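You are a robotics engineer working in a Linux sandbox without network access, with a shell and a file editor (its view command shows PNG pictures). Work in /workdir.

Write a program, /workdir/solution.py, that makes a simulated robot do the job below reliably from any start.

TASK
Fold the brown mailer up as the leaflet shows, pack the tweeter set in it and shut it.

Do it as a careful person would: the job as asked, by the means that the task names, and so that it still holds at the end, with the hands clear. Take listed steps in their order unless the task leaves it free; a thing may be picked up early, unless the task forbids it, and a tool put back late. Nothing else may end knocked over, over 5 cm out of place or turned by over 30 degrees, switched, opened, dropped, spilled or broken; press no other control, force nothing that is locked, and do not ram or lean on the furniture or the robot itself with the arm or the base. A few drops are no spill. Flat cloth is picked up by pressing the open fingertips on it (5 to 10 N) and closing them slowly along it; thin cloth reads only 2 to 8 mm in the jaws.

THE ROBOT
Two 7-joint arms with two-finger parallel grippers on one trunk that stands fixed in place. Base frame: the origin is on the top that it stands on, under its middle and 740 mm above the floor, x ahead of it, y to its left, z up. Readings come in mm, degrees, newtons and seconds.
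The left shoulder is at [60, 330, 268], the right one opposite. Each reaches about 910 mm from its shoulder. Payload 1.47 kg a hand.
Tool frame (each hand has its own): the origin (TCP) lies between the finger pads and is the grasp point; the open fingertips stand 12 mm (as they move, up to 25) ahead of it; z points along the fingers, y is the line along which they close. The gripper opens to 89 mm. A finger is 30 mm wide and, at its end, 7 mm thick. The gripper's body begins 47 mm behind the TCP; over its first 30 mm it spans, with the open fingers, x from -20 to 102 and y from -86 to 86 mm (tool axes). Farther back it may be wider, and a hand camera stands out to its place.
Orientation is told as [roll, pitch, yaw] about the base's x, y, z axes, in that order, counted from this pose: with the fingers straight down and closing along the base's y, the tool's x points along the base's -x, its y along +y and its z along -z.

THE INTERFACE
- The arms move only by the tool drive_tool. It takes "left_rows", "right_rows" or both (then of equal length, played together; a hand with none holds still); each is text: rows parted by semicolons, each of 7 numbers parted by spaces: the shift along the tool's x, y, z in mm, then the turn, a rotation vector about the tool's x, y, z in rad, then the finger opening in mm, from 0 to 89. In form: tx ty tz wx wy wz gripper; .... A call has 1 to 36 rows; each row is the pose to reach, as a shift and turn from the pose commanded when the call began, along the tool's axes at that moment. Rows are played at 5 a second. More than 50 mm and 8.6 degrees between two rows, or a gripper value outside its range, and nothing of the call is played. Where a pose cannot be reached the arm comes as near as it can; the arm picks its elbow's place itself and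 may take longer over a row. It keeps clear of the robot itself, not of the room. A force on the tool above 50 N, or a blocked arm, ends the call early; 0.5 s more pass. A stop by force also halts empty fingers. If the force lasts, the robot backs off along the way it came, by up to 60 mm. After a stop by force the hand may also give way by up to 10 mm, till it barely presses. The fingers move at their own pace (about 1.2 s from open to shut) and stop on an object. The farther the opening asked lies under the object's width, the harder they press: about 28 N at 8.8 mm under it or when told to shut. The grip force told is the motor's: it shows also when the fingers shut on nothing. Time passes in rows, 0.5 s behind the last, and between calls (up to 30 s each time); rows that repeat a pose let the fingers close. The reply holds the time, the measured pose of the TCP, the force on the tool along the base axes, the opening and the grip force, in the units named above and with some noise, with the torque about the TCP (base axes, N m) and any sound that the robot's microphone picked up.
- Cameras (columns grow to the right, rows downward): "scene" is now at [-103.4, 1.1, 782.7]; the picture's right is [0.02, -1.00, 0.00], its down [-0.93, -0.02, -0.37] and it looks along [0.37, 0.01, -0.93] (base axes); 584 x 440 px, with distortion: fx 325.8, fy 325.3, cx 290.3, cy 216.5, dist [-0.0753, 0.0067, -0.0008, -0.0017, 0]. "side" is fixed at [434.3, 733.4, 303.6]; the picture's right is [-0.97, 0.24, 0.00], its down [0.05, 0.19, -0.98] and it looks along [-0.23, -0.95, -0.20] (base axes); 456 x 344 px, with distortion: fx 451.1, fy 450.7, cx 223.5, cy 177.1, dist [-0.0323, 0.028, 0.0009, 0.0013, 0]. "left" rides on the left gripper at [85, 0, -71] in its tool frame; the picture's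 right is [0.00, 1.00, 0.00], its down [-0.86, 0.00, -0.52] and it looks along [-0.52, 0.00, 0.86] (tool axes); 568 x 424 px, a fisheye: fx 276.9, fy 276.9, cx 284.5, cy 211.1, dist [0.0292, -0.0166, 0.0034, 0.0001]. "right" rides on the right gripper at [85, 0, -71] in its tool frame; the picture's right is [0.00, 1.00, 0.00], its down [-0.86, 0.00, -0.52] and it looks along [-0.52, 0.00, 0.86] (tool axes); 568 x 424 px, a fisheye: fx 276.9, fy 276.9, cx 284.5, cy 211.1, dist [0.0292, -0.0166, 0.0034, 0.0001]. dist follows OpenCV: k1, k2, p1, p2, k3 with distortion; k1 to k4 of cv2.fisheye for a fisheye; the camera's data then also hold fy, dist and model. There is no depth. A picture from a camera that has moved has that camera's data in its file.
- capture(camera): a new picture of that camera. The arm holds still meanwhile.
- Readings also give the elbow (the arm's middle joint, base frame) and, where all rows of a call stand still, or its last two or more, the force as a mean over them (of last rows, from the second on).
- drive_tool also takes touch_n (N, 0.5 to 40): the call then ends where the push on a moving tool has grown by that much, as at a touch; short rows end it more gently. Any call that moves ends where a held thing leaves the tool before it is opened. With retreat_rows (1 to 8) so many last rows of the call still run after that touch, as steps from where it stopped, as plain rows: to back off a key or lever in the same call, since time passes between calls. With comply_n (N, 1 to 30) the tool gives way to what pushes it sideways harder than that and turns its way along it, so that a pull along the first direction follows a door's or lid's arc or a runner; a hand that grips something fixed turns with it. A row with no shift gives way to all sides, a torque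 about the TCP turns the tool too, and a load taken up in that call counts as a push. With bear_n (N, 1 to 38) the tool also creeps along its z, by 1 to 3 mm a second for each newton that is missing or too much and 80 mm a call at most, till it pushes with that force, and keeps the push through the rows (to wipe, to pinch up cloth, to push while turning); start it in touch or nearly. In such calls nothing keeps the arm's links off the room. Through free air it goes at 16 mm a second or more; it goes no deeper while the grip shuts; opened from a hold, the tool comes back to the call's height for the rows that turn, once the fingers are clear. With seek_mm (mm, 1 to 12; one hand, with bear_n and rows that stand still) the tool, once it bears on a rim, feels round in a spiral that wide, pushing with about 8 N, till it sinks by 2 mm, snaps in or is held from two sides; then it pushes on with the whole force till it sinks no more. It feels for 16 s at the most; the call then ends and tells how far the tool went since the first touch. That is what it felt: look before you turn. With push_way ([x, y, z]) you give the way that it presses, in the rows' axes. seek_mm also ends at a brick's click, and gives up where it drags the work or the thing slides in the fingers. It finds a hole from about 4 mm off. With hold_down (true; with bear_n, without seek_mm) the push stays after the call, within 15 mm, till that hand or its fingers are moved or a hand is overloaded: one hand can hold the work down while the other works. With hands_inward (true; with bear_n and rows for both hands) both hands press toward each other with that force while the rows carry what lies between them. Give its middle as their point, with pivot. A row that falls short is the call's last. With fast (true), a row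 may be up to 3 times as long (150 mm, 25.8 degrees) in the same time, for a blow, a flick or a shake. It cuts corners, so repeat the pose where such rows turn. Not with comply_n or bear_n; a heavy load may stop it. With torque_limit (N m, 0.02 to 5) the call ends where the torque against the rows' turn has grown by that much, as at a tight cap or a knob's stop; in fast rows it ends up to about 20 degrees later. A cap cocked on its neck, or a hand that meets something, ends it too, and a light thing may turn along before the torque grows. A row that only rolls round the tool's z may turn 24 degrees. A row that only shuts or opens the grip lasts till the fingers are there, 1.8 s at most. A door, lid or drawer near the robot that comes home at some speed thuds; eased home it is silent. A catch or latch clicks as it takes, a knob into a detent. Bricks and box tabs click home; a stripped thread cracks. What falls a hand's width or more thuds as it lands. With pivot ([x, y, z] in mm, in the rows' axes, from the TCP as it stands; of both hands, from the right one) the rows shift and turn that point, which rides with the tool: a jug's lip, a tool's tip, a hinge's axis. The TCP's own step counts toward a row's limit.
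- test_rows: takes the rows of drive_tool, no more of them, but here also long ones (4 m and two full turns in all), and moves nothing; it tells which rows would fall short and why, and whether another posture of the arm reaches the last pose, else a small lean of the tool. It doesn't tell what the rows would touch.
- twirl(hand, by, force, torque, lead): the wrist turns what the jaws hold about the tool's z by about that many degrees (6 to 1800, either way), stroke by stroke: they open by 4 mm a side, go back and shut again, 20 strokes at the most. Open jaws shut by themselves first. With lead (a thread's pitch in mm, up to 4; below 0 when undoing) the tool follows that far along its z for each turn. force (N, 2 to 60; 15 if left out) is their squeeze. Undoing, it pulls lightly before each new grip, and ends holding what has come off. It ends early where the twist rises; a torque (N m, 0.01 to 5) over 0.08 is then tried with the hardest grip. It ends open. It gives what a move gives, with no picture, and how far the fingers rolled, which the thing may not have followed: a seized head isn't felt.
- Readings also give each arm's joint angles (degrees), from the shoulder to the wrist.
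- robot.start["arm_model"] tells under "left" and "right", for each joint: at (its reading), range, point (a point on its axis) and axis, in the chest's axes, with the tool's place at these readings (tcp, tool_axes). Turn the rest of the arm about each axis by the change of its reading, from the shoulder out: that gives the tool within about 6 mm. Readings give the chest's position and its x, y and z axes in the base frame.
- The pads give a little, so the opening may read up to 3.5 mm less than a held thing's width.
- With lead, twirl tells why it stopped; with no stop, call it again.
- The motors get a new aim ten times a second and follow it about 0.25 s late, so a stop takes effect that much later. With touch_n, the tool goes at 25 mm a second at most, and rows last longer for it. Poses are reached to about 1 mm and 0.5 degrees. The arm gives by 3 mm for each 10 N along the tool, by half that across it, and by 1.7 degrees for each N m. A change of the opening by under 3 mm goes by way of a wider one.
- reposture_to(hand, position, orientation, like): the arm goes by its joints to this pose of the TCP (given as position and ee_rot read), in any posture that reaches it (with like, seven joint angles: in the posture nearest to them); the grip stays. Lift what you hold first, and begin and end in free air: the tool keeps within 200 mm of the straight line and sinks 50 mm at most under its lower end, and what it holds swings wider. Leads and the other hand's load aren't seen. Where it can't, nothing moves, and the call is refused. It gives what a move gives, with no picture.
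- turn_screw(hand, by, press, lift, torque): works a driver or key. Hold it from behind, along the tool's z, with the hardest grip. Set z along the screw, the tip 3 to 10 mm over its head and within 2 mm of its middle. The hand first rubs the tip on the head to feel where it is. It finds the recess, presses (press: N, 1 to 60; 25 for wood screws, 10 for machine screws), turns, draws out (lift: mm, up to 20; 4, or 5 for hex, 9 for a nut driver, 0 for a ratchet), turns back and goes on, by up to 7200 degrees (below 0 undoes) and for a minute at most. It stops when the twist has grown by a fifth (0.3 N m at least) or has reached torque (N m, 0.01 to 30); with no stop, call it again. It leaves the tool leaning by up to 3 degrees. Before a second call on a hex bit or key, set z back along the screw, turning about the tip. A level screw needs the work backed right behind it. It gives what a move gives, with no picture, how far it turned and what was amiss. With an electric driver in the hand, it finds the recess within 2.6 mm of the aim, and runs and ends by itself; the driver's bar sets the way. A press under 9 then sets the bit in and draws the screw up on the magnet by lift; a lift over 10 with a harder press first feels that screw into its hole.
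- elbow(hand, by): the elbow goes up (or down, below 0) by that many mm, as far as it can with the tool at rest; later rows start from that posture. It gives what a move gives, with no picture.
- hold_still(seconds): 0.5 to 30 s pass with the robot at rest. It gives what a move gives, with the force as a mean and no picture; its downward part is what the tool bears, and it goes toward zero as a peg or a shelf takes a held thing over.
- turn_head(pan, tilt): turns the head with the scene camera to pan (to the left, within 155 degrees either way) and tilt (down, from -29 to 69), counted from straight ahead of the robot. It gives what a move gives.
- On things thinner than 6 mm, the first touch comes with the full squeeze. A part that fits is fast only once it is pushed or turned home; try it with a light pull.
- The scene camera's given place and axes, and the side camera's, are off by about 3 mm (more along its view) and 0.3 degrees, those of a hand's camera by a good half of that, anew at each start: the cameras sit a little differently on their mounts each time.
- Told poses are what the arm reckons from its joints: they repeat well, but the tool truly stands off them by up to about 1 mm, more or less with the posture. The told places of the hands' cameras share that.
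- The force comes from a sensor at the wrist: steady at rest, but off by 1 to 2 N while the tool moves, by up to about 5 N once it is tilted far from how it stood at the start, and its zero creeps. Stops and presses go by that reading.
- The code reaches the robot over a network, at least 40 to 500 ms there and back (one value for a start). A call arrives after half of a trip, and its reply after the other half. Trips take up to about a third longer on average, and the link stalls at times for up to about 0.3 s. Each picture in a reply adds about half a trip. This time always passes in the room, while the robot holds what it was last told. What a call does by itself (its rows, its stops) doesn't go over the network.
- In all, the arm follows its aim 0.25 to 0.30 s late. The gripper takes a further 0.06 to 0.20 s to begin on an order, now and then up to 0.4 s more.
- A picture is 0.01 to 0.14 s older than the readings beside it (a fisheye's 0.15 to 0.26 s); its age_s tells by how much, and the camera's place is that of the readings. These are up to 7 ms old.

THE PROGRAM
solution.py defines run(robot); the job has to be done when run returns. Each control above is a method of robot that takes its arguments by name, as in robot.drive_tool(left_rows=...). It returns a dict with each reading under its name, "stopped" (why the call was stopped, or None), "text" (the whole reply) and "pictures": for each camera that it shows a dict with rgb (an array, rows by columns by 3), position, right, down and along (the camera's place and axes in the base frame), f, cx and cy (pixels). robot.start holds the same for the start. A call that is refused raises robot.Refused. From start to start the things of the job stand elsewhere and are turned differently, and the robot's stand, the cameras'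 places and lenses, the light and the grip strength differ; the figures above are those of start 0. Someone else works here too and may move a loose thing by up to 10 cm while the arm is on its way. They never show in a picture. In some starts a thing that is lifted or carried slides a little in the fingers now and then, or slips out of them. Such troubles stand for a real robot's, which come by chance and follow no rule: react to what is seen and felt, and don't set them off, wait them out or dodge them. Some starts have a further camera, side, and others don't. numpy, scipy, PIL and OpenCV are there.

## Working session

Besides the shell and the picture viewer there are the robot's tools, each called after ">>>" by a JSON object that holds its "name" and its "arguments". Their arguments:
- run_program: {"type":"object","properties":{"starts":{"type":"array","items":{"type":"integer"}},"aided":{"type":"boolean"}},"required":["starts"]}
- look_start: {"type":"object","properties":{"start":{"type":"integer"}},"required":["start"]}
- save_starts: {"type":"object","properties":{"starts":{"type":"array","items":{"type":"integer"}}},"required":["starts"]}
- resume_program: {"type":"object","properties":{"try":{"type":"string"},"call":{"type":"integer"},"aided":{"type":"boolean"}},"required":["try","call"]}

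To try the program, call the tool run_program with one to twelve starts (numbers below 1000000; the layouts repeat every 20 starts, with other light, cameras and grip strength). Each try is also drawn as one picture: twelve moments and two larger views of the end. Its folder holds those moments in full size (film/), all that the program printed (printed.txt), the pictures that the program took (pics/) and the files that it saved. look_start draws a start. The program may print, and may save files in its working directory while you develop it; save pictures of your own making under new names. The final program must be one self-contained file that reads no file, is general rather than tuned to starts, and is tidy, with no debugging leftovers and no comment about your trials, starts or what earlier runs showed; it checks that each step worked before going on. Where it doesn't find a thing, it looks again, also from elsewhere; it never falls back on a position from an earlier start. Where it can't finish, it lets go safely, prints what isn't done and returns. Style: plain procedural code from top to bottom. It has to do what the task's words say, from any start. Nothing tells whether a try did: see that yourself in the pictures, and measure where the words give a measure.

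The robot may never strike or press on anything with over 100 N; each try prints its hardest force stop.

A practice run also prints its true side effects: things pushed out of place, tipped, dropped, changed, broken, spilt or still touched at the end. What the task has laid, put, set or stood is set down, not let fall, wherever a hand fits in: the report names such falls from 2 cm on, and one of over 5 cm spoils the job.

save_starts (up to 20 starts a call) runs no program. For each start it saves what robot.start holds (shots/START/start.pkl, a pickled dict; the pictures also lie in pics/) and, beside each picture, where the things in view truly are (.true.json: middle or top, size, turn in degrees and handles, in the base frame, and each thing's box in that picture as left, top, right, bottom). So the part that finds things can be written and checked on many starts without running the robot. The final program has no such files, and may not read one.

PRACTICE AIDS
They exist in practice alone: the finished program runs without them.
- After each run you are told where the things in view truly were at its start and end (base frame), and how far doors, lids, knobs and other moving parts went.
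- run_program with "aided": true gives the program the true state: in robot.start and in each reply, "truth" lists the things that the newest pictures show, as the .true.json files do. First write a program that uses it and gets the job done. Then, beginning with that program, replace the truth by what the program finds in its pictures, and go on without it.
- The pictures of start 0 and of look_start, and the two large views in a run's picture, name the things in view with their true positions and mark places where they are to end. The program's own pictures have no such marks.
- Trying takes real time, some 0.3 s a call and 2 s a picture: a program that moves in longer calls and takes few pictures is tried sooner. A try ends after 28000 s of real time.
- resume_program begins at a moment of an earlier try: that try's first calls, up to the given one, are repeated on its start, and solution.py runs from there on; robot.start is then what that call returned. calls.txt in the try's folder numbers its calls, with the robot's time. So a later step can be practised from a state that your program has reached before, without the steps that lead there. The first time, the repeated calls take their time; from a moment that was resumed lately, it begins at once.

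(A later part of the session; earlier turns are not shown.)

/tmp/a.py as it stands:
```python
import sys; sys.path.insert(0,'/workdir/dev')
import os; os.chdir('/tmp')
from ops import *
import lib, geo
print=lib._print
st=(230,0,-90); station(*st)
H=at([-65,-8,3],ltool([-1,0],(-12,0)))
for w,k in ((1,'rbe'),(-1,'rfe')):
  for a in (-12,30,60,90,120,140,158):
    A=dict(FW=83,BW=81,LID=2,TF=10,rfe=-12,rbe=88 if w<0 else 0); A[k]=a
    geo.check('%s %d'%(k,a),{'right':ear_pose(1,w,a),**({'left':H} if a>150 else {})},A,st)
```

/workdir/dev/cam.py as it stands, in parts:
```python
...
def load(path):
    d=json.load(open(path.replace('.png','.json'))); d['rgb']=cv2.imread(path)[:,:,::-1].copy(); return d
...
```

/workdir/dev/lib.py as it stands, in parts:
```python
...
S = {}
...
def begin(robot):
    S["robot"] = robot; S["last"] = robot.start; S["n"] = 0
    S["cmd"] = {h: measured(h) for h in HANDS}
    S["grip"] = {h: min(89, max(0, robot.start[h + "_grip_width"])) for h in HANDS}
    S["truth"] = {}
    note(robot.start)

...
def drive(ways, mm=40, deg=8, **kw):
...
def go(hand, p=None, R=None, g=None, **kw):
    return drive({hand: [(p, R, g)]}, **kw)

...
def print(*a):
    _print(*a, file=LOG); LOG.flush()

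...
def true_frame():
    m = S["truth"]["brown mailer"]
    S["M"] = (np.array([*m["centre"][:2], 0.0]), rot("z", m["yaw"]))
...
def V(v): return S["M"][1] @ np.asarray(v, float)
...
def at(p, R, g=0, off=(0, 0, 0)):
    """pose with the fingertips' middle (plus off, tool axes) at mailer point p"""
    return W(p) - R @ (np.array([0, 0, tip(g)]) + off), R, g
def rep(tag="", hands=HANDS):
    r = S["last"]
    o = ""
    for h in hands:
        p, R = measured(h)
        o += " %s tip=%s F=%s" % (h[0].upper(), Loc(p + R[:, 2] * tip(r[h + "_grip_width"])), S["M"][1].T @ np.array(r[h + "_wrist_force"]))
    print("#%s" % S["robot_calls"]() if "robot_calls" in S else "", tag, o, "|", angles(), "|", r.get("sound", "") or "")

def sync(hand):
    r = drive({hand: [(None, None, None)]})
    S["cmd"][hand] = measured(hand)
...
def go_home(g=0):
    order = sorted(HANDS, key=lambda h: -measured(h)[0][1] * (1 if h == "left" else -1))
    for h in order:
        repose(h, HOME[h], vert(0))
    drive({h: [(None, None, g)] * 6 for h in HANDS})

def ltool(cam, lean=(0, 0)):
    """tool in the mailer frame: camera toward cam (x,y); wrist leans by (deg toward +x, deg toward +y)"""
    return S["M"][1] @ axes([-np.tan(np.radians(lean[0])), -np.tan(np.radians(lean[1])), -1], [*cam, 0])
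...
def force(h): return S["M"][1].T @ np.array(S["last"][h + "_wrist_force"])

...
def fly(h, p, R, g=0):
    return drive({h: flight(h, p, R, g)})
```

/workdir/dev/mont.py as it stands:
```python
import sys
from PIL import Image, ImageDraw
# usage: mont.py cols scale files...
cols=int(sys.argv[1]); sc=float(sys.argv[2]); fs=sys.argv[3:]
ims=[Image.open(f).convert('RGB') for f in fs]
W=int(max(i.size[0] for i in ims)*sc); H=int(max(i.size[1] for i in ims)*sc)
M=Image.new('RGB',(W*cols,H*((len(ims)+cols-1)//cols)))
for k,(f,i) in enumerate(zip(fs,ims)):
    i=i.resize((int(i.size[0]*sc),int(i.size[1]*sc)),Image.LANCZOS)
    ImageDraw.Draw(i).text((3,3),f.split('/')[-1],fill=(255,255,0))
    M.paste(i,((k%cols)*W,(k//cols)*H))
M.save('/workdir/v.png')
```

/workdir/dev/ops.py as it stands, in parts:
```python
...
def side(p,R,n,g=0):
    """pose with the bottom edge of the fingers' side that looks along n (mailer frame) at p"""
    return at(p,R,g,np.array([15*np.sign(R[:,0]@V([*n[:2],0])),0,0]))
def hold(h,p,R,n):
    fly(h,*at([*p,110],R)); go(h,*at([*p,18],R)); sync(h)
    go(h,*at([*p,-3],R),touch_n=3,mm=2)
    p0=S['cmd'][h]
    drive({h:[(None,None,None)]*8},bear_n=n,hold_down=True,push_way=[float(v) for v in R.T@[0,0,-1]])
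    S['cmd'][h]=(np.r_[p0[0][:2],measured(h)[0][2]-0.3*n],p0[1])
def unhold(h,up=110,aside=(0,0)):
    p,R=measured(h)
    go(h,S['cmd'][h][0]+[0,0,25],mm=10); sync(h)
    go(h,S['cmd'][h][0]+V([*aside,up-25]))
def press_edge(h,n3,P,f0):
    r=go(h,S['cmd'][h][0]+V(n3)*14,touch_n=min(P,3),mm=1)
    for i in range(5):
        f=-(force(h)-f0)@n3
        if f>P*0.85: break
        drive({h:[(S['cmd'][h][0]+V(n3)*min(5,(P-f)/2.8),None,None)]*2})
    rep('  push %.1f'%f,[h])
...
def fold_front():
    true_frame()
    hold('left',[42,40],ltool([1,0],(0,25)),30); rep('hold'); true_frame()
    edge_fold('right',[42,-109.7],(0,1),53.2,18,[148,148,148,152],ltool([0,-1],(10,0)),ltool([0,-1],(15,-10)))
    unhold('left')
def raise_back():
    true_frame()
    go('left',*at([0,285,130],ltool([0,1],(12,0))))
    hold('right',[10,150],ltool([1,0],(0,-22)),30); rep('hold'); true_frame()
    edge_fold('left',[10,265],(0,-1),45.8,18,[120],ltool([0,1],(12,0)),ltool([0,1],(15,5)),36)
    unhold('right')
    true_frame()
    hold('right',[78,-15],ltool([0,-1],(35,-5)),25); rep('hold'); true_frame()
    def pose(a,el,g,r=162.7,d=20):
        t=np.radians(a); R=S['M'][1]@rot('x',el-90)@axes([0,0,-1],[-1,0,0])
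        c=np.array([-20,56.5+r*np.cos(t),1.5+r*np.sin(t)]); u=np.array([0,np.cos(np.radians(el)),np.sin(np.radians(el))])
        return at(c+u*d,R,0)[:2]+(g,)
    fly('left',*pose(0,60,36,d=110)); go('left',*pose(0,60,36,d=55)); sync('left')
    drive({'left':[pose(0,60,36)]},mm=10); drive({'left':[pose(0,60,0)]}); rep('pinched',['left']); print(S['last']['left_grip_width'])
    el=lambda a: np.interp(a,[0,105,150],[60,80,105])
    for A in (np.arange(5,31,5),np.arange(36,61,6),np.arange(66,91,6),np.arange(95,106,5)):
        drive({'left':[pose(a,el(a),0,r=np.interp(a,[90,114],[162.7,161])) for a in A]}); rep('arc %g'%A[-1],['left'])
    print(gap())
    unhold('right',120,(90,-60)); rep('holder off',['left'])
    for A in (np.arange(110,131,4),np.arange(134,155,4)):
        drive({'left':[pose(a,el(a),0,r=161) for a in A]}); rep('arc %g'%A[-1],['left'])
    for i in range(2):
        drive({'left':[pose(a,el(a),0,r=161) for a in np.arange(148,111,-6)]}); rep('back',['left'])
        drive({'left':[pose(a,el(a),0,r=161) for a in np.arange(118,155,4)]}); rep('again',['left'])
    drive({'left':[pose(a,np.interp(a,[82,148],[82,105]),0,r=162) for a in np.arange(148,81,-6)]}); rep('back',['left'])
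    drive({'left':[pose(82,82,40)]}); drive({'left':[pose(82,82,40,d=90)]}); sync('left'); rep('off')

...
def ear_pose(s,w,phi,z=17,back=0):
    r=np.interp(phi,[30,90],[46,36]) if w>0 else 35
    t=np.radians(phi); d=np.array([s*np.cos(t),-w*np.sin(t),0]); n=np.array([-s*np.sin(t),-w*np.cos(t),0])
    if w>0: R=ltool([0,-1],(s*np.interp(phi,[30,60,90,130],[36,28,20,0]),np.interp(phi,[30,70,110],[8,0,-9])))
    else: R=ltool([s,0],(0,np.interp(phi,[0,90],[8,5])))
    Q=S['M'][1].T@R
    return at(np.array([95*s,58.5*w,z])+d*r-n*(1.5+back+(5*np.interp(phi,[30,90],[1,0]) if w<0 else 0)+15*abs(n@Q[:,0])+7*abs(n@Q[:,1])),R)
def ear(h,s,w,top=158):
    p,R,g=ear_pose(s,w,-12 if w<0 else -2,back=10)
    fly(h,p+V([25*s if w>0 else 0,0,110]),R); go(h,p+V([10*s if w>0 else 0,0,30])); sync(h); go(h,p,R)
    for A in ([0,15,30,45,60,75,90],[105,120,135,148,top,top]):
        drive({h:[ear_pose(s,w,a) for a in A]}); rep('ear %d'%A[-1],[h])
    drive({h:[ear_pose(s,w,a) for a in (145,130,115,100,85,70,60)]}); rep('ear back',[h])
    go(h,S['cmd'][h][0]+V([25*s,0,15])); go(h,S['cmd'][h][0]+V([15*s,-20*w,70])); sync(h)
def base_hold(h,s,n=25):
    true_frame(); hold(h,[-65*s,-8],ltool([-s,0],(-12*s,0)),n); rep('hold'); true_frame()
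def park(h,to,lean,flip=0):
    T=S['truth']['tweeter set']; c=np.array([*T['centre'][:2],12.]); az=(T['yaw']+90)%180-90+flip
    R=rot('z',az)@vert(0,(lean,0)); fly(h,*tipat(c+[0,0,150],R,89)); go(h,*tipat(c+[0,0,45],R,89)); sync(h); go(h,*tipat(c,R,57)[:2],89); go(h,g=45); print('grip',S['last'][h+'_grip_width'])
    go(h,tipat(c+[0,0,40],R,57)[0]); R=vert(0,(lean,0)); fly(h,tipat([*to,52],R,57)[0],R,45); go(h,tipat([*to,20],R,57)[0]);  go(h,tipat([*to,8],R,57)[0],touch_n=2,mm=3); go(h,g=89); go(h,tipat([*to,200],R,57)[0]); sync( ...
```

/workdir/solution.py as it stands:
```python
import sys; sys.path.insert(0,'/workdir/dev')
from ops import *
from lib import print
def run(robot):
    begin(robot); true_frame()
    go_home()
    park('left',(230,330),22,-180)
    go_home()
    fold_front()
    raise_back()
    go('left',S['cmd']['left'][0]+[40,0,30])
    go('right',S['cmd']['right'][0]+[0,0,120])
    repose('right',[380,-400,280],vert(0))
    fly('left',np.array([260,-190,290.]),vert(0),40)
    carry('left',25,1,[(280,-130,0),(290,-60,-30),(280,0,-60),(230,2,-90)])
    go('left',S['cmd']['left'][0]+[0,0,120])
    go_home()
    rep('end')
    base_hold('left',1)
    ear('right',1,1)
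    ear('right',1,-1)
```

```bash
cd /workdir; cat > dev/lg <<'E'
#!/bin/bash
# dev/lg [from-pattern]
f=$(/workdir/dev/last)
sed -n "/${1:-.}/,\$p" $f/log.txt | grep -v '^repose' | sed -E 's/\.0,/,/g; s/ +/ /g; s/\[ /[/g; s/ tilt0//; s/ \| $//; s/ [a-zA-Z]+=-?[01](\.[0-9])?( |$)/ /g; s/ [a-zA-Z]+=-?[01](\.[0-9])?( |$)/ /g' | cut -c1-${2:-220}; tail -1 $f/calls.txt | cut -c1-60; tail -3 $f/printed.txt | cut -c1-200; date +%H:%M
E
chmod +x dev/lg; dev/lg 'arc 90'
```

```text
115 214.1 s drive_tool
short
20:33
```

```bash
cd /workdir; dev/lg . 300 | tail -8; grep repose $(dev/last)/log.txt | tail -2
```

```text
 top L tip=[9.1 218.2 31.8] F=[0.8 4.8 0.6] | M=[218, -143, 2.0] 2 FW=83.6 TF=119.8
 back L tip=[9.7 265.5 24.1] F=[-0.1 0.1 0.1] | M=[218, -143, 2.0] 2 FW=83.6 TF=60.4
 off L tip=[10.3 275.8 113.9] F=[-0.3 0.2 -0.4] | M=[218, -143, 2.0] 2 FW=83.6 TF=60.4
 hold L tip=[14.9 275.6 113.9] F=[-0.1 0.2 -0.4] R tip=[79.1 -14.9 4.8] F=[-5.7 -2.3 25.1] | M=[218, -143, 2.0] 2 FW=83.6 lfe=-11.9 rfe=-11.9 TF=60.4
 !! off left [6.6 -1.8 2.9] ['left hand out of reach, approached as far as the arm can: row 13 (row 13: joint 2, 4 at its end (1 is at the shoulder); short by 3.0 mm and 7.0 degrees)']
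115 214.1 s drive_tool
short
20:33
repose left [ 22.5 -44.3   0.1 148.3   0.1  76.   22.6] [ 22.  -44.2   0.7 148.2   0.3  76.1  22.4] [ 0.1 -0.7  0.6] None
repose right [ 22.5 -44.3   0.1 148.3   0.1  76.   22.6] [ 23.6 -44.3  -0.7 148.3  -0.6  76.1  23.5] [-0.4  0.1 -0.1] None
```

```bash
cd /workdir; python3 - <<'E'
s=open('/workdir/dev/ops.py').read()
s=s.replace("c=np.array([-20,56.5+r","c=np.array([0,56.5+r").replace("[0,105,150],[60,80,105]","[0,105,150],[70,80,105]")
s=s.replace("fly('left',*pose(0,60,36,d=110)); go('left',*pose(0,60,36,d=55))","fly('left',*pose(0,75,44,d=110)); go('left',*pose(0,70,44,d=60))")
s=s.replace("drive({'left':[pose(0,60,36)]},mm=10); drive({'left':[pose(0,60,0)]})","drive({'left':[pose(0,68,44)]},mm=10); drive({'left':[pose(0,68,0)]})")
s=s.replace("def raise_back():","def raise_flap():").replace("""    unhold('right')
    true_frame()
    hold('right',[78""","""    unhold('right')
def raise_back():
    true_frame()
    hold('right',[78""")
open('/workdir/dev/ops.py','w').write(s)
s=open('/workdir/solution.py').read()
s=s.replace("""    go_home()
    park('left',(230,330),22,-180)
    go_home()
    fold_front()
""","")
open('/workdir/solution.py','w').write(s)
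E
tail -12 runs/024_start7/calls.txt | tr '\n' ';'; tail -9 runs/024_start7/trace.txt | cut -c1-90
```

```text
104 191.9 s drive_tool;105 192.7 s drive_tool;106 193.9 s drive_tool;107 194.7 s drive_tool;108 195.9 s drive_tool;109 199.3 s drive_tool;110 200.5 s drive_tool;111 201.3 s drive_tool;112 203.5 s drive_tool;113 205.7 s drive_tool;114 210.9 s drive_tool;115 214.1 s drive_tool;t=194.7  R [ 10.5 150.   18.8] F[ 0.1 -0.3 -0.6] g0  M=[218.0, -143.0, 2.0] 2 tilt0 FW=83.
t=195.9  R [ 10.  149.2 103.5] F[-0.2 -0.2 -0.7] g0  M=[218.0, -143.0, 2.0] 2 tilt0 FW=83.
t=199.3  R [ 79.4 -15.1 110.4] F[-0.1 -0.4 -0.4] g0  M=[218.0, -143.0, 2.0] 2 tilt0 FW=83.
t=200.5  R [ 78.4 -14.3  18.3] F[ 0.2 -0.6 -0.1] g0  M=[218.0, -143.0, 2.0] 2 tilt0 FW=83.
t=201.3  R [ 77.9 -14.6  18.5] F[ 0.1 -0.6 -0.7] g0  M=[218.0, -143.0, 2.0] 2 tilt0 FW=83.
t=203.5 touch_n=3 R [ 78.9 -15.1   6.6] F[-0.1 -0.2  1. ] g0 STOP M=[218.0, -143.0, 2.0] 2
t=205.7 bear_n=25,hold_down=True R [ 79.1 -14.9   4.8] F[-5.7 -2.3 25.1] g0  M=[218.0, -14
t=210.9  L [ -5.9 274.4 103.5] F[-0.1  0.  -0.1] g36  M=[219.0, -143.0, 2.0] 2 tilt0 FW=83
t=214.1  L [-14.1 273.7  98.9] F[-0.5  0.1 -0.3] g36  M=[219.0, -143.0, 2.0] 2 tilt0 FW=83
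```

>>> {"name": "resume_program", "arguments": {"try": "024_start7", "call": 108, "aided": true}}

```text
start 7: the program crashed; ended at 305 s after 58 calls; force stops 0; side effects: pk mailer is still touched; pk mailer right back ear is still touched; picture: runs/025_start7/film.png
truly, at the start (base frame, mm): brown mailer middle [246.0, -151.0, 2.0], turned 79.0 degrees; tweeter set middle [205.0, 242.0, 19.0], turned 65.0 degrees; brown mailer inside top [242.0, -150.0, 3.0], turned 79.0 degrees; brown mailer right inner wall middle [280.0, 30.0, 2.0], turned to 0.0 degrees (shut 90.0, open 0.0); brown mailer left front ear middle [305.0, -283.0, 2.0], turned to -0.0 degrees (shut 90.0, open 0.0); brown mailer right wall top middle [275.0, 1.0, 2.0], turned to 0.0 degrees (shut 90.0, open 0.0); brown mailer right front ear middle [349.0, -48.0, 2.0], turned to -0.0 degrees (shut 90.0, open 0.0); brown mailer right outer wall middle [269.0, -28.0, 2.0], turned to -0.0 degrees (shut 90.0, open 0.0); brown mailer front wall middle [328.0, -166.0, 2.0], turned to 0.0 degrees (shut 90.0, open 0.0); brown mailer left wall top middle [218.0, -303.0, 2.0], turned to 0.0 degrees (shut 90.0, open 0.0); brown mailer left outer wall middle [224.0, -274.0, 2.0], turned to -0.0 degrees (shut 90.0, open 0.0); brown mailer left inner wall middle [213.0, -332.0, 2.0], turned to 0.0 degrees (shut 90.0, open 0.0); brown mailer right back ear middle [188.0, -18.0, 2.0], turned to 0.0 degrees (shut 90.0, open 0.0); brown mailer left back ear middle [144.0, -254.0, 2.0], turned to 0.0 degrees (shut 90.0, open 0.0); brown mailer right lid wing middle [103.0, -16.0, 2.0], turned to 0.0 degrees (shut 90.0, open 0.0); brown mailer back wall middle [165.0, -136.0, 2.0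], turned to -0.0 degrees (shut 90.0, open 0.0)
truly, at the end (base frame, mm): brown mailer middle [229.0, -1.0, 2.0], turned -90.0 degrees; tweeter set middle [232.0, 331.0, 19.0], turned 180.0 degrees; brown mailer inside top [233.0, -1.0, 3.0], turned -90.0 degrees; brown mailer right back ear middle [269.0, -91.0, 32.0], turned to 104.0 degrees (shut 90.0, open 0.0); brown mailer right outer wall middle [228.0, -126.0, 2.0], turned to 0.1 degrees (shut 90.0, open 0.0); brown mailer left outer wall middle [230.0, 124.0, 2.0], turned to 0.3 degrees (shut 90.0, open 0.0); brown mailer right wall top middle [228.0, -156.0, 2.0], turned to -0.0 degrees (shut 90.0, open 0.0); brown mailer left front ear middle [166.0, 118.0, 26.0], turned to -11.8 degrees (shut 90.0, open 0.0); brown mailer front wall middle [170.0, -1.0, 28.0], turned to 83.6 degrees (shut 90.0, open 0.0); brown mailer right front ear middle [164.0, -120.0, 26.0], turned to -11.8 degrees (shut 90.0, open 0.0); brown mailer left back ear middle [294.0, 118.0, 26.0], turned to -1.1 degrees (shut 90.0, open 0.0); brown mailer right inner wall middle [228.0, -186.0, 2.0], turned to -0.0 degrees (shut 90.0, open 0.0); brown mailer right lid wing middle [308.0, -108.0, 108.0], turned to 0.4 degrees (shut 90.0, open 0.0); brown mailer left wall top middle [231.0, 153.0, 2.0], turned to 0.8 degrees (shut 90.0, open 0.0); brown mailer back wall middle [293.0, -2.0, 27.0], turned to 74.0 degrees (shut 90.0, open 0.0); brown mailer left inner wall middle [231.0, 183.0, 3.0], turned to 0.3 degrees (shut 90.0, open 0.0)
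truly, parts that move: brown mailer right inner wall turns from 90 (shut) to 0 (open) degrees: 0 at the start, 0 to 0 on the way, -0 at the end; brown mailer left front ear turns from 90 (shut) to 0 (open) degrees: -0 at the start, -29.2 to 0.3 on the way, -11.8 at the end; brown mailer right wall top turns from 90 (shut) to 0 (open) degrees: 0 at the start, 0 to 0 on the way, -0 at the end; brown mailer right front ear turns from 90 (shut) to 0 (open) degrees: -0 at the start, -29.2 to -0 on the way, -11.8 at the end; brown mailer right outer wall turns from 90 (shut) to 0 (open) degrees: -0 at the start, -0 to 0.5 on the way, 0.1 at the end; brown mailer front wall turns from 90 (shut) to 0 (open) degrees: 0 at the start, -0.4 to 147.6 on the way, 83.6 at the end; brown mailer left wall top turns from 90 (shut) to 0 (open) degrees: 0 at the start, 0 to 1.2 on the way, 0.8 at the end; brown mailer left outer wall turns from 90 (shut) to 0 (open) degrees: -0 at the start, -0 to 0.3 on the way, 0.3 at the end
short
```

```bash
cd /workdir; dev/lg 'pinched' | sed -E 's/[lr]fe=-1[12]\.. //g'
```

```text
 pinched L tip=[0.2 227. 20.4] F=[0.4 -0. -0.1] | M=[219, -143, 2.0] 2 FW=83.6 TF=67.1
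3.3
 arc 30 L tip=[-0.1 203.8 100.3] F=[1.8 -5.1 -5.6] | M=[219, -143, 2.0] 1 FW=83.5 BW=23.7 LID=8.3 TF=40.5
 arc 60 L tip=[-0.7 143. 161.1] F=[0.3 -0.4 -5.9] | M=[219, -143, 2.0] 2 FW=83.5 BW=53.8 LID=8.3 TF=13.8
 arc 90 L tip=[-0.8 60.9 183.1] F=[0.3 1.9 -5.7] | M=[219, -143, 2.0] 2 FW=83.5 BW=84.7 LID=7 TF=-12.5
 arc 105 L tip=[-0.4 19.2 177.7] F=[-0.1 3. -3.2] | M=[219, -143, 2.0] 2 FW=83.5 BW=99.8 LID=6.9 rw=-4.1 TF=-25.7
(105.1, 'body')
 holder off L tip=[0.2 17.8 180.8] F=[-0.6 0.7 2.8] | M=[220, -160, 2.0] 1 FW=83.2 BW=94.5 LID=6.6 TF=-21.2
 arc 130 L tip=[0. -48.8 147.7] F=[-0.8 0.1 2.6] | M=[220, -146, 2.0] 1 FW=83.1 BW=123.3 LID=8 TF=-37.5
 arc 154 L tip=[-0.2 -92.9 92.9] F=[0. 0.9 2.7] | M=[220, -144, 2.0] 2 FW=82.9 BW=138.3 rbe=-3.7 LID=21.6 TF=-54.2
 back L tip=[0.4 -0.7 171.9] F=[0.6 0.4 1.4] | M=[220, -145, 2.0] 2 FW=82.7 BW=104.9 LID=9.1 TF=-30.1
 again L tip=[-0.3 -92.7 92.9] F=[-0.7 1.1 2.7] | M=[220, -143, 2.0] 2 tilt1 FW=82.7 BW=138 rbe=-3.5 LID=21.8 TF=-54.7
 back L tip=[0.6 -0.6 172. ] F=[0. 0.8 0.7] | M=[220, -144, 2.0] 2 FW=82.6 BW=104.6 LID=9.4 TF=-29.9
 again L tip=[-0.5 -92.5 93.1] F=[-0.6 1.3 2.4] | M=[220, -144, 2.0] 2 FW=82.5 BW=138 rbe=-3.4 LID=21.8 TF=-54.3
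 back L tip=[-0. 82.7 180.6] F=[-0.1 0.2 -0.5] | M=[220, -144, 2.0] 2 FW=82.4 BW=76.2 LID=7.7 
 off L tip=[0.3 92. 251.8] F=[-0.1 0.1 -0.2] R tip=[168.5 -74.7 116.8] F=[-0. -0.5 -0.7] | M=[220, -144, 2.0] 2 FW=82.4 BW=76.1 LID=7.7 
 FW pinched 2.9 L tip=[24.4 -59.5 27.1] F=[0.1 0.6 -0.3] | M=[220, -145, 2.0] 2 FW=85 BW=75.6 LID=7.6 
 carried L tip=[25.2 -59.8 28.1] F=[-0.1 -0.2 -0.5] | M=[229, -1, 2.0] -91 tilt1 FW=84.1 BW=73.1 LID=7.6 
 off L tip=[25.1 -67.4 157.9] F=[-0.6 -0.1 -0.4] R tip=[402.1 150. 256.1] F=[0.3 0.1 -0.7] | M=[229, -1, 2.0] -90 FW=83.7 BW=73 LID=7.6 
 end L tip=[-228. 69.4 235.5] F=[-0.2 -0.1 -0.5] R tip=[232.2 69.9 235.9] F=[0.3 0.3 -0.7] | M=[229, -1, 2.0] -90 LID=7.6 
 hold L tip=[-64.4 -7. 5.3] F=[-6.2 -5.4 26.8] R tip=[229.2 70.9 235.9] F=[0.4 0.3 -0.5] | M=[229, -1, 2.0] -90 FW=83.6 BW=73 LID=7.5 
 ear 90 R tip=[104. 22.9 16.5] F=[1.2 0.5 -0.9] | M=[229, -1, 2.0] -90 FW=83.6 BW=75.4 rbe=93.9 
 !! off right [-5.9 -35.9 -1.2] ["right hand out of reach, approached as far as the arm can: row 3 (row 3: the arm would meet the robot's body; short by 13.0 mm and 10.0 degrees)"]
166 305.1 s drive_tool
short
20:43
```

```bash
cd /workdir; python3 - <<'E'
s=open('/workdir/dev/ops.py').read()
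s=s.replace("ltool([0,-1],(s*np.interp(phi,[30,60,90,130],[36,28,20,0]),np.interp(phi,[30,70,110],[8,0,-9])))","ltool([-s*np.interp(phi,[30,90],[0,0.35]),-1],(s*np.interp(phi,[30,60,160],[36,31,33]),np.interp(phi,[30,70],[8,0])))")
s+='''
def chain_lift(h,s):
    """lift the side chain by its end and lay the inner wall over"""
    n=(-s,0); n3=np.array([-s,0,0.]); up=np.array([0,0,1.]); R=ltool([s,0],(0,10)); p=np.array([208.5*s,0,0])
    fly(h,*side(p-8*n3+[0,0,110],R,n)); go(h,*side(p-8*n3+[0,0,8],R,n)); sync(h); f0=force(h)
    go(h,*side(p-8*n3+[0,0,-3],R,n),touch_n=2,mm=1)
    press_edge(h,n3,8,f0); p0=S['cmd'][h][0]; L=110
    arc=lambda a:(p0+V(n3*(L*(1-np.cos(np.radians(a))))+up*L*np.sin(np.radians(a))),R,0)
    for A in ((4,8,12,16),(22,28,34,40)):
        drive({h:[arc(a) for a in A]}); rep('lift %d'%A[-1],[h])
    for P in ([(177,72),(165,80),(150,86)],[(130,90),(110,90),(98,90)],[(85,88),(72,80)],[(64,68),(62,58)]):
        drive({h:[side([x*s,0,z],R,n) for x,z in P]},mm=12); rep('push %s'%(P[-1],),[h])
'''
open('/workdir/dev/ops.py','w').write(s)
s=open('/tmp/a.py').read().replace("BW=81,LID=2","BW=77,LID=7")
open('/tmp/a.py','w').write(s)
E
python3 /tmp/a.py | head -7; grep -n reposture runs/025_start7/calls.txt | tail -2; tail -16 runs/025_start7/calls.txt | tr '\n' ';'
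cat > solution.py <<'E'
import sys; sys.path.insert(0,'/workdir/dev')
from ops import *
from lib import print
def run(robot):
    begin(robot); true_frame()
    base_hold('left',1)
    ear('right',1,1)
    ear('right',1,-1)
    chain_lift('right',1)
E
```

```text
rbe -12: r[mast 142.4 z40 x359 J4=159 J6=39 J7=134 rbe-tip -4 rw-body 4]
rbe 30: r[mast 109.8 z40 x324 J4=166 J6=38 J7=133 rbe-tip -1 rw-body 9]
rbe 60: r[mast 112.5 z45 x291 J4=171 J6=27 J7=147 rbe-tip 0 rw-body 10]
rbe 90: r[mast 93.8 z44 x281 J4=170 J6=22 J7=151 rbe-tip 1 rw-body2 7 BW-tip 21]
rbe 120: r[mast 97.5 z43 x281 J4=168 J6=21 J7=150 rbe-tip 1 rw-rear 6 LID-body 15]
rbe 140: r[mast 101.9 z43 x283 J4=166 J6=21 J7=149 rw-rear -3 rbe-tip 1 LID-body 13]
rbe 158: r[mast 108.8 z43 x288 J4=164 J6=22 J7=148 rw-rear -9 rbe-tip 1 LID-body2 8] l[mast 107.2 z45 x253 J4=168 J6=9 J7=115 FW-link2 12 lfe-link2 14] hands (89.9, 'body')
152:152 278.8 s reposture_to
153:153 280.9 s reposture_to
151 277.3 s drive_tool;152 278.8 s reposture_to;153 280.9 s reposture_to;154 283.5 s drive_tool;155 286.5 s drive_tool;156 287.7 s drive_tool;157 288.5 s drive_tool;158 290.8 s drive_tool;159 293.0 s drive_tool;160 297.8 s drive_tool;161 299.0 s drive_tool;162 300.2 s drive_tool;163 301.1 s drive_tool;164 301.9 s drive_tool;165 303.9 s drive_tool;166 305.1 s drive_tool;
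```

>>> {"name": "resume_program", "arguments": {"try": "025_start7", "call": 154, "aided": true}}

```text
start 7: the program crashed; ended at 310 s after 15 calls; force stops 0; side effects: pk mailer is still touched; picture: runs/026_start7/film.png
truly, at the start (base frame, mm): brown mailer middle [246.0, -151.0, 2.0], turned 79.0 degrees; tweeter set middle [205.0, 242.0, 19.0], turned 65.0 degrees; brown mailer inside top [242.0, -150.0, 3.0], turned 79.0 degrees; brown mailer right inner wall middle [280.0, 30.0, 2.0], turned to 0.0 degrees (shut 90.0, open 0.0); brown mailer left front ear middle [305.0, -283.0, 2.0], turned to -0.0 degrees (shut 90.0, open 0.0); brown mailer right wall top middle [275.0, 1.0, 2.0], turned to 0.0 degrees (shut 90.0, open 0.0); brown mailer right front ear middle [349.0, -48.0, 2.0], turned to -0.0 degrees (shut 90.0, open 0.0); brown mailer right outer wall middle [269.0, -28.0, 2.0], turned to -0.0 degrees (shut 90.0, open 0.0); brown mailer front wall middle [328.0, -166.0, 2.0], turned to 0.0 degrees (shut 90.0, open 0.0); brown mailer left wall top middle [218.0, -303.0, 2.0], turned to 0.0 degrees (shut 90.0, open 0.0); brown mailer left outer wall middle [224.0, -274.0, 2.0], turned to -0.0 degrees (shut 90.0, open 0.0); brown mailer left inner wall middle [213.0, -332.0, 2.0], turned to 0.0 degrees (shut 90.0, open 0.0); brown mailer right back ear middle [188.0, -18.0, 2.0], turned to 0.0 degrees (shut 90.0, open 0.0); brown mailer left back ear middle [144.0, -254.0, 2.0], turned to 0.0 degrees (shut 90.0, open 0.0); brown mailer right lid wing middle [103.0, -16.0, 2.0], turned to 0.0 degrees (shut 90.0, open 0.0); brown mailer back wall middle [165.0, -136.0, 2.0], turned to -0.0 degrees (shut 90.0, open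 0.0)
truly, at the end (base frame, mm): brown mailer middle [231.0, -1.0, 2.0], turned -90.0 degrees; tweeter set middle [232.0, 331.0, 19.0], turned 180.0 degrees; brown mailer inside top [235.0, -1.0, 3.0], turned -90.0 degrees; brown mailer right wall top middle [231.0, -156.0, 2.0], turned to -0.0 degrees (shut 90.0, open 0.0); brown mailer right inner wall middle [231.0, -185.0, 2.0], turned to -0.0 degrees (shut 90.0, open 0.0); brown mailer left outer wall middle [231.0, 124.0, 2.0], turned to 0.3 degrees (shut 90.0, open 0.0); brown mailer right back ear middle [273.0, -102.0, 33.0], turned to 74.7 degrees (shut 90.0, open 0.0); brown mailer right outer wall middle [231.0, -126.0, 2.0], turned to 0.1 degrees (shut 90.0, open 0.0); brown mailer left front ear middle [166.0, 118.0, 26.0], turned to -11.8 degrees (shut 90.0, open 0.0); brown mailer front wall middle [171.0, -1.0, 28.0], turned to 83.6 degrees (shut 90.0, open 0.0); brown mailer left back ear middle [296.0, 119.0, 25.0], turned to -1.1 degrees (shut 90.0, open 0.0); brown mailer left wall top middle [231.0, 154.0, 2.0], turned to 0.8 degrees (shut 90.0, open 0.0); brown mailer right lid wing middle [315.0, -107.0, 107.0], turned to 1.3 degrees (shut 90.0, open 0.0); brown mailer back wall middle [296.0, -1.0, 27.0], turned to 71.3 degrees (shut 90.0, open 0.0); brown mailer right front ear middle [167.0, -120.0, 26.0], turned to -11.8 degrees (shut 90.0, open 0.0); brown mailer left inner wall middle [231.0, 183.0, 3.0], turned to 0.3 degrees (shut 90.0, open 0.0)
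truly, parts that move: brown mailer right inner wall turns from 90 (shut) to 0 (open) degrees: 0 at the start, 0 to 0 on the way, -0 at the end; brown mailer left front ear turns from 90 (shut) to 0 (open) degrees: -0 at the start, -11.9 to -0 on the way, -11.8 at the end; brown mailer right wall top turns from 90 (shut) to 0 (open) degrees: 0 at the start, 0 to 0 on the way, -0 at the end; brown mailer right front ear turns from 90 (shut) to 0 (open) degrees: -0 at the start, -11.9 to -0 on the way, -11.8 at the end; brown mailer right outer wall turns from 90 (shut) to 0 (open) degrees: -0 at the start, -0 to 0.5 on the way, 0.1 at the end; brown mailer front wall turns from 90 (shut) to 0 (open) degrees: 0 at the start, 0 to 85 on the way, 83.6 at the end; brown mailer left wall top turns from 90 (shut) to 0 (open) degrees: 0 at the start, 0 to 1.1 on the way, 0.8 at the end; brown mailer left outer wall turns from 90 (shut) to 0 (open) degrees: -0 at the start, -0 to 0.3 on the way, 0.3 at the end
short
```

```bash
cd /workdir; dev/lg | sed -E 's/lfe=-1[12]\.. //g'
```

```text
 hold L tip=[-64. -6.4 5.6] F=[-4.9 -3.6 25.3] R tip=[228.8 71.1 236.2] F=[0.3 0.2 -0.6] | M=[229, -1, 2.0] -91 FW=83.6 BW=73 rfe=-11.8 LID=7.5 
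 ear 90 R tip=[106.4 22.8 17.3] F=[0.7 0.5 -0.6] | M=[229, -1, 2.0] -91 FW=83.6 BW=73.5 rfe=-11.8 rbe=88 
 ear 158 R tip=[69.7 29.5 17.2] F=[5.3 -0.2 0. ] | M=[231, -1, 2.0] -90 FW=83.6 BW=71.1 rfe=-11.8 rbe=145.6 rw=2
 ear back R tip=[128.9 31.4 17.2] F=[0.5 0.1 -0.7] | M=[231, -1, 2.0] -90 FW=83.6 BW=71.3 rfe=-11.8 rbe=74.7 
 !! off right [20.4 15.2 -69.8] ["right hand out of reach, approached as far as the arm can: row 1 (row 1: the arm would meet the robot's body; short by 37.0 mm and 0.0 degrees)"]
169 310.3 s drive_tool
short
20:50
```

```bash
cd /workdir; python3 - <<'E'
import json,glob
for s in (15,16):
    seen=set()
    for f in glob.glob('shots/%d/pics/*.true.json'%s):
        d=json.load(open(f)); d=d if isinstance(d,list) else d.get('things',d)
        for t in d:
            if 'mailer' not in t['name'] and t['name'] not in seen:
                seen.add(t['name']); print(s,{k:v for k,v in t.items() if k!='box'})
    for f in glob.glob('shots/%d/pics/*.png'%s):
        d=json.load(open(f.replace('.png','.json'))); print(f,d['position'],d['along'])
E
python3 dev/mont.py 3 0.75 shots/15/pics/*.png shots/16/pics/*.png
```

```text
15 {'name': 'tweeter set', 'centre': [220.0, -44.0, 19.0], 'size': [135.0, 57.0, 38.0], 'yaw': -104.0, 'tilt': 0, 'foot_top_z': [0.0, 38.0]}
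15 {'name': 'leaflet', 'centre': [458.0, 246.0, 133.0], 'size': [420.0, 193.0, 265.0], 'yaw': -80.0, 'tilt': 0, 'foot_top_z': [0.0, 265.0]}
15 {'name': 'tape dispenser', 'centre': [440.0, 680.0, 36.0], 'size': [150.0, 58.0, 72.0], 'yaw': -75.0, 'tilt': 0, 'foot_top_z': [0.0, 72.0]}
15 {'name': 'duct tape', 'centre': [440.0, -270.0, 24.0], 'size': [115.0, 115.0, 48.0], 'yaw': -90.0, 'tilt': 0, 'foot_top_z': [0.0, 48.0]}
shots/15/pics/000_scene.png [-391.3, -503.3, 439.6] [0.5322, 0.7673, -0.3577]
shots/15/pics/000_left.png [266.4, 536.5, 411.8] [0.5166, -0.0012, -0.8563]
shots/15/pics/000_right.png [303.7, 36.4, 365.0] [0.516, -0.0002, -0.8567]
shots/15/pics/000_side.png [749.2, -786.1, 542.0] [-0.5251, 0.7828, -0.3338]
16 {'name': 'tweeter set', 'centre': [215.0, -81.0, 19.0], 'size': [135.0, 57.0, 38.0], 'yaw': -6.0, 'tilt': 0, 'foot_top_z': [0.0, 38.0]}
16 {'name': 'leaflet', 'centre': [468.0, 142.0, 133.0], 'size': [420.0, 193.0, 265.0], 'yaw': -94.0, 'tilt': 0, 'foot_top_z': [0.0, 265.0]}
16 {'name': 'tape dispenser', 'centre': [440.0, 680.0, 36.0], 'size': [150.0, 58.0, 72.0], 'yaw': -75.0, 'tilt': 0, 'foot_top_z': [0.0, 72.0]}
shots/16/pics/000_scene.png [748.3, 127.4, 749.0] [-0.7076, 0.1038, -0.6989]
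shots/16/pics/000_left.png [284.2, 451.7, 385.0] [0.5172, 0.0002, -0.8559]
shots/16/pics/000_right.png [301.9, 56.1, 400.0] [0.5177, -0.0011, -0.8556]
shots/16/pics/000_side.png [-672.5, -525.2, 776.6] [0.655, 0.5524, -0.5156]
```

View /workdir/v.png

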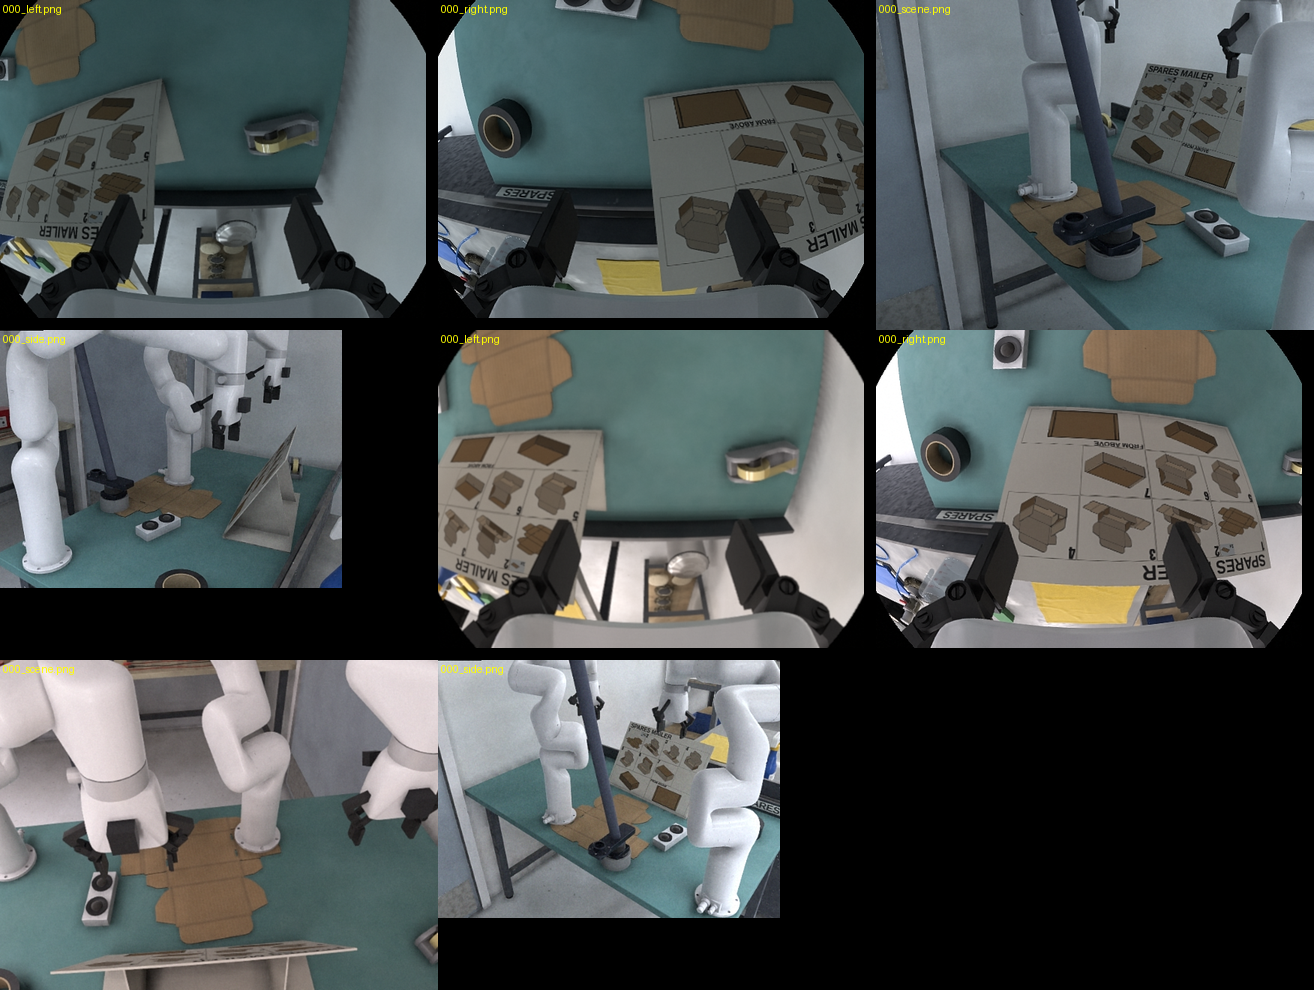

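```bash
cd /workdir; python3 - <<'E'
s=open('/workdir/dev/ops.py').read()
i=s.index('def ear(h'); j=s.index('def base_hold')
s=s[:i]+'''def ear(h,s,w,tops=(160,160)):
    p,R,g=ear_pose(s,w,-12 if w<0 else -2,back=10)
    fly(h,p+V([10*s,25,110] if w>0 else [0,0,110]),R); go(h,p+V([10*s if w>0 else 0,0,30])); sync(h); go(h,p,R)
    drive({h:[ear_pose(s,w,a) for a in [0,15,30,45,60,75,90,105,120]]}); rep('ear 120',[h])
    for top in tops:
        for a in (135,150,top):
            drive({h:[ear_pose(s,w,a)]*2}); rep('ear %d'%a,[h])
        drive({h:[ear_pose(s,w,a) for a in (145,130,115,100,85,70)]}); rep('ear back',[h])
        if top is not tops[-1]: drive({h:[ear_pose(s,w,a) for a in (85,100,120)]})
    if w>0: go(h,*at([135*s,10,75],ltool([0,-1],(15*s,5))))
    else: go(h,S['cmd'][h][0]+V([5*s,0,60]))
    sync(h); rep('off',[h])
'''+s[j:]
open('/workdir/dev/ops.py','w').write(s)
E
cat > solution.py <<'E'
import sys; sys.path.insert(0,'/workdir/dev')
from ops import *
from lib import print
def run(robot):
    begin(robot); true_frame()
    base_hold('left',1,30)
    ear('right',1,1,(160.,166.)); true_frame()
    ear('right',1,-1,(165.,175.)); true_frame()
    chain_lift('right',1)
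E
```

```text
(no output)
```

>>> {"name": "resume_program", "arguments": {"try": "025_start7", "call": 154, "aided": true}}

```text
start 7: the program ran to its end; ended at 368 s after 55 calls; force stops 1, the hardest at 50 N; side effects: pk mailer is still touched; picture: runs/027_start7/film.png
truly, at the start (base frame, mm): brown mailer middle [246.0, -151.0, 2.0], turned 79.0 degrees; tweeter set middle [205.0, 242.0, 19.0], turned 65.0 degrees; brown mailer inside top [242.0, -150.0, 3.0], turned 79.0 degrees; brown mailer right inner wall middle [280.0, 30.0, 2.0], turned to 0.0 degrees (shut 90.0, open 0.0); brown mailer left front ear middle [305.0, -283.0, 2.0], turned to -0.0 degrees (shut 90.0, open 0.0); brown mailer right wall top middle [275.0, 1.0, 2.0], turned to 0.0 degrees (shut 90.0, open 0.0); brown mailer right front ear middle [349.0, -48.0, 2.0], turned to -0.0 degrees (shut 90.0, open 0.0); brown mailer right outer wall middle [269.0, -28.0, 2.0], turned to -0.0 degrees (shut 90.0, open 0.0); brown mailer front wall middle [328.0, -166.0, 2.0], turned to 0.0 degrees (shut 90.0, open 0.0); brown mailer left wall top middle [218.0, -303.0, 2.0], turned to 0.0 degrees (shut 90.0, open 0.0); brown mailer left outer wall middle [224.0, -274.0, 2.0], turned to -0.0 degrees (shut 90.0, open 0.0); brown mailer left inner wall middle [213.0, -332.0, 2.0], turned to 0.0 degrees (shut 90.0, open 0.0); brown mailer right back ear middle [188.0, -18.0, 2.0], turned to 0.0 degrees (shut 90.0, open 0.0); brown mailer left back ear middle [144.0, -254.0, 2.0], turned to 0.0 degrees (shut 90.0, open 0.0); brown mailer right lid wing middle [103.0, -16.0, 2.0], turned to 0.0 degrees (shut 90.0, open 0.0); brown mailer back wall middle [165.0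, -136.0, 2.0], turned to -0.0 degrees (shut 90.0, open 0.0)
truly, at the end (base frame, mm): brown mailer middle [258.0, 32.0, 2.0], turned -73.0 degrees; tweeter set middle [232.0, 331.0, 19.0], turned 180.0 degrees; brown mailer inside top [262.0, 33.0, 3.0], turned -73.0 degrees; brown mailer front wall middle [201.0, 14.0, 28.0], turned to 83.6 degrees (shut 90.0, open 0.0); brown mailer right back ear middle [328.0, -49.0, 34.0], turned to 83.0 degrees (shut 90.0, open 0.0); brown mailer right outer wall middle [294.0, -88.0, 2.0], turned to 0.9 degrees (shut 90.0, open 0.0); brown mailer right front ear middle [238.0, -100.0, 27.0], turned to 4.4 degrees (shut 90.0, open 0.0); brown mailer left front ear middle [162.0, 127.0, 26.0], turned to -11.7 degrees (shut 90.0, open 0.0); brown mailer left outer wall middle [221.0, 151.0, 2.0], turned to 0.3 degrees (shut 90.0, open 0.0); brown mailer right lid wing middle [376.0, -43.0, 105.0], turned to 0.4 degrees (shut 90.0, open 0.0); brown mailer back wall middle [321.0, 51.0, 26.0], turned to 67.9 degrees (shut 90.0, open 0.0); brown mailer right wall top middle [303.0, -117.0, 2.0], turned to 0.5 degrees (shut 90.0, open 0.0); brown mailer left back ear middle [286.0, 165.0, 25.0], turned to -1.0 degrees (shut 90.0, open 0.0); brown mailer right inner wall middle [312.0, -145.0, 3.0], turned to 0.2 degrees (shut 90.0, open 0.0); brown mailer left wall top middle [213.0, 180.0, 2.0], turned to 0.8 degrees (shut 90.0, open 0.0); brown mailer lid middle [345.0, 58.0, 104.0], turned to 6.9 degrees (shut 90.0, open 0.0)
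truly, parts that move: brown mailer right inner wall turns from 90 (shut) to 0 (open) degrees: 0 at the start, 0 to 0.2 on the way, 0.2 at the end; brown mailer left front ear turns from 90 (shut) to 0 (open) degrees: -0 at the start, -11.8 to -0 on the way, -11.7 at the end; brown mailer right wall top turns from 90 (shut) to 0 (open) degrees: 0 at the start, 0 to 0.8 on the way, 0.5 at the end; brown mailer right front ear turns from 90 (shut) to 0 (open) degrees: -0 at the start, -11.8 to 4.5 on the way, 4.4 at the end; brown mailer right outer wall turns from 90 (shut) to 0 (open) degrees: -0 at the start, -0 to 0.9 on the way, 0.9 at the end; brown mailer front wall turns from 90 (shut) to 0 (open) degrees: 0 at the start, 0 to 88.5 on the way, 83.6 at the end; brown mailer left wall top turns from 90 (shut) to 0 (open) degrees: 0 at the start, 0 to 0.9 on the way, 0.8 at the end; brown mailer left outer wall turns from 90 (shut) to 0 (open) degrees: -0 at the start, -0 to 0.4 on the way, 0.3 at the end
```

```bash
cd /workdir; dev/lg | sed -E 's/lfe=-1[12]\.. //g; s/LID=7.. //'
```

```text
 hold L tip=[-63.6 -6.3 5.5] F=[-5.8 -4.8 29.1] R tip=[228.9 71.1 236.2] F=[0.4 0.2 -0.5] | M=[229, -1, 2.0] -91 FW=83.6 BW=73 rfe=-11.8 
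 ear 120 R tip=[87.5 21.5 16.4] F=[1.5 0.2 -1.1] | M=[230, -2, 2.0] -91 FW=83.6 BW=72.2 rfe=-11.8 rbe=111.4 
 ear 135 R tip=[80. 22.7 16.2] F=[1.3 0. -0.7] | M=[230, -2, 2.0] -91 FW=83.6 BW=72.2 rfe=-11.8 rbe=126.9 
 ear 150 R tip=[71.5 25.6 16.3] F=[1. -0.7 -0.7] | M=[230, -2, 2.0] -91 FW=83.6 BW=70.9 rfe=-11.8 rbe=142.4 
 ear 160 R tip=[66.6 29.9 16.2] F=[1.2 -0.6 -0.8] | M=[230, -2, 2.0] -91 FW=83.6 BW=69.4 rfe=-11.8 rbe=153 
 ear back R tip=[121.8 26. 16.9] F=[0.1 0.3 -0.6] | M=[230, -2, 2.0] -91 FW=83.6 BW=69.4 rfe=-11.8 rbe=78.2 
 ear 135 R tip=[79.4 22.5 16.5] F=[0.7 -0.4 -0.6] | M=[230, -2, 2.0] -91 FW=83.6 BW=69.3 rfe=-11.8 rbe=127.1 
 ear 150 R tip=[72. 25.7 16.5] F=[0.8 -0.3 -0.6] | M=[230, -2, 2.0] -91 FW=83.6 BW=69.1 rfe=-11.8 rbe=141.9 
 ear 166 R tip=[63.9 31.8 16.6] F=[0.6 -0.3 -0.5] | M=[230, -2, 2.0] -91 FW=83.6 BW=68.1 rfe=-11.8 rbe=157.2 LID=7.5
 ear back R tip=[121.5 26.5 16.8] F=[0.3 0.1 -0.7] | M=[230, -2, 2.0] -91 FW=83.6 BW=68.1 rfe=-11.8 rbe=83.3 
 off R tip=[134.8 10.1 74.1] F=[0.5 0. -0.6] | M=[230, -2, 2.0] -91 FW=83.6 BW=68.1 rfe=-11.8 rbe=83.2 
 stopped: stopped in row 8 (left hand): the force on the tool passed its limit at 50 N (the readings
 ear 120 R tip=[124.7 -30.5 16.7] F=[-0.1 0.7 -0.3] | M=[250, 4, 2.0] -79 FW=87.4 BW=68.1 rfe=4.4 rbe=83.1 
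 ear 135 R tip=[83.3 -22.6 16.4] F=[0.7 0.1 -0.7] | M=[260, 11, 2.0] -74 FW=88.5 BW=67.9 rfe=4.5 rbe=83 
 ear 150 R tip=[73.8 -28.9 16.2] F=[0.6 -0.1 -0.7] | M=[260, 11, 2.0] -74 FW=84.5 BW=67.9 rfe=4.5 rbe=83 LID=6.9
 ear 165 R tip=[65.5 -38.5 16.3] F=[0.4 0.2 -0.6] | M=[260, 11, 2.0] -74 FW=83.7 BW=67.9 rfe=4.5 rbe=83 LID=6.9
 ear back R tip=[126.4 -32.9 16. ] F=[0.2 0.3 -0.7] | M=[262, 11, 2.0] -73 FW=83.7 BW=67.9 rfe=4.5 rbe=83 
 ear 135 R tip=[83.5 -22.3 15.7] F=[0.3 0.1 -0.5] | M=[262, 12, 2.0] -73 FW=83.8 BW=67.9 rfe=4.5 rbe=83 
 ear 150 R tip=[74. -28.6 15.6] F=[0.2 0.3 -0.7] | M=[262, 12, 2.0] -73 FW=83.7 BW=67.9 rfe=4.4 rbe=83 LID=6.9
 ear 175 R tip=[63.1 -46.7 16.6] F=[0.2 0.5 -0.6] | M=[262, 12, 2.0] -73 FW=83.7 BW=67.9 rfe=4.4 rbe=83 LID=6.9
 ear back R tip=[126.3 -33. 16. ] F=[0.1 0.2 -0.8] | M=[263, 12, 2.0] -73 FW=83.7 BW=67.9 rfe=4.4 LID=6.9
 off R tip=[132.1 -32. 76.4] F=[0.3 0.1 -0.6] | M=[263, 12, 2.0] -73 FW=83.7 BW=67.9 rfe=4.4 LID=6.9
 push 0.1 R tip=[204.3 0.2 1.1] F=[0.5 0.4 -0.3] | M=[258, 31, 2.0] -73 FW=83.6 BW=67.9 rfe=4.4 rbe=83 LID=6.9
 lift 16 R tip=[198.8 0.5 31.5] F=[0.6 0.1 -0.6] | M=[258, 32, 2.0] -73 FW=83.6 BW=67.9 rfe=4.4 rbe=83 LID=6.9
 lift 40 R tip=[177.4 0.1 72. ] F=[0.6 0. -0.5] | M=[258, 32, 2.0] -73 FW=83.6 BW=67.9 rfe=4.4 rbe=83 LID=6.9
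 push (150, 86) R tip=[165.7 0.1 86.2] F=[0.4 -0. -0.8] | M=[258, 32, 2.0] -73 FW=83.6 BW=67.9 rfe=4.4 rbe=83 LID=6.9
 push (98, 90) R tip=[113.4 -0.3 89.6] F=[0.5 -0.1 -0.7] | M=[258, 32, 2.0] -73 FW=83.6 BW=67.9 rfe=4.4 rbe=83 LID=6.9
 push (72, 80) R tip=[86.9 0.3 79.6] F=[0.6 -0.1 -0.7] | M=[258, 32, 2.0] -73 FW=83.6 BW=67.9 rfe=4.4 rbe=83 LID=6.9
 push (62, 58) R tip=[77.1 -0.1 57.4] F=[0.3 0.1 -0.6] | M=[258, 32, 2.0] -73 FW=83.6 BW=67.9 rfe=4.4 rbe=83 LID=6.9
209 368.4 s drive_tool
20:57
```

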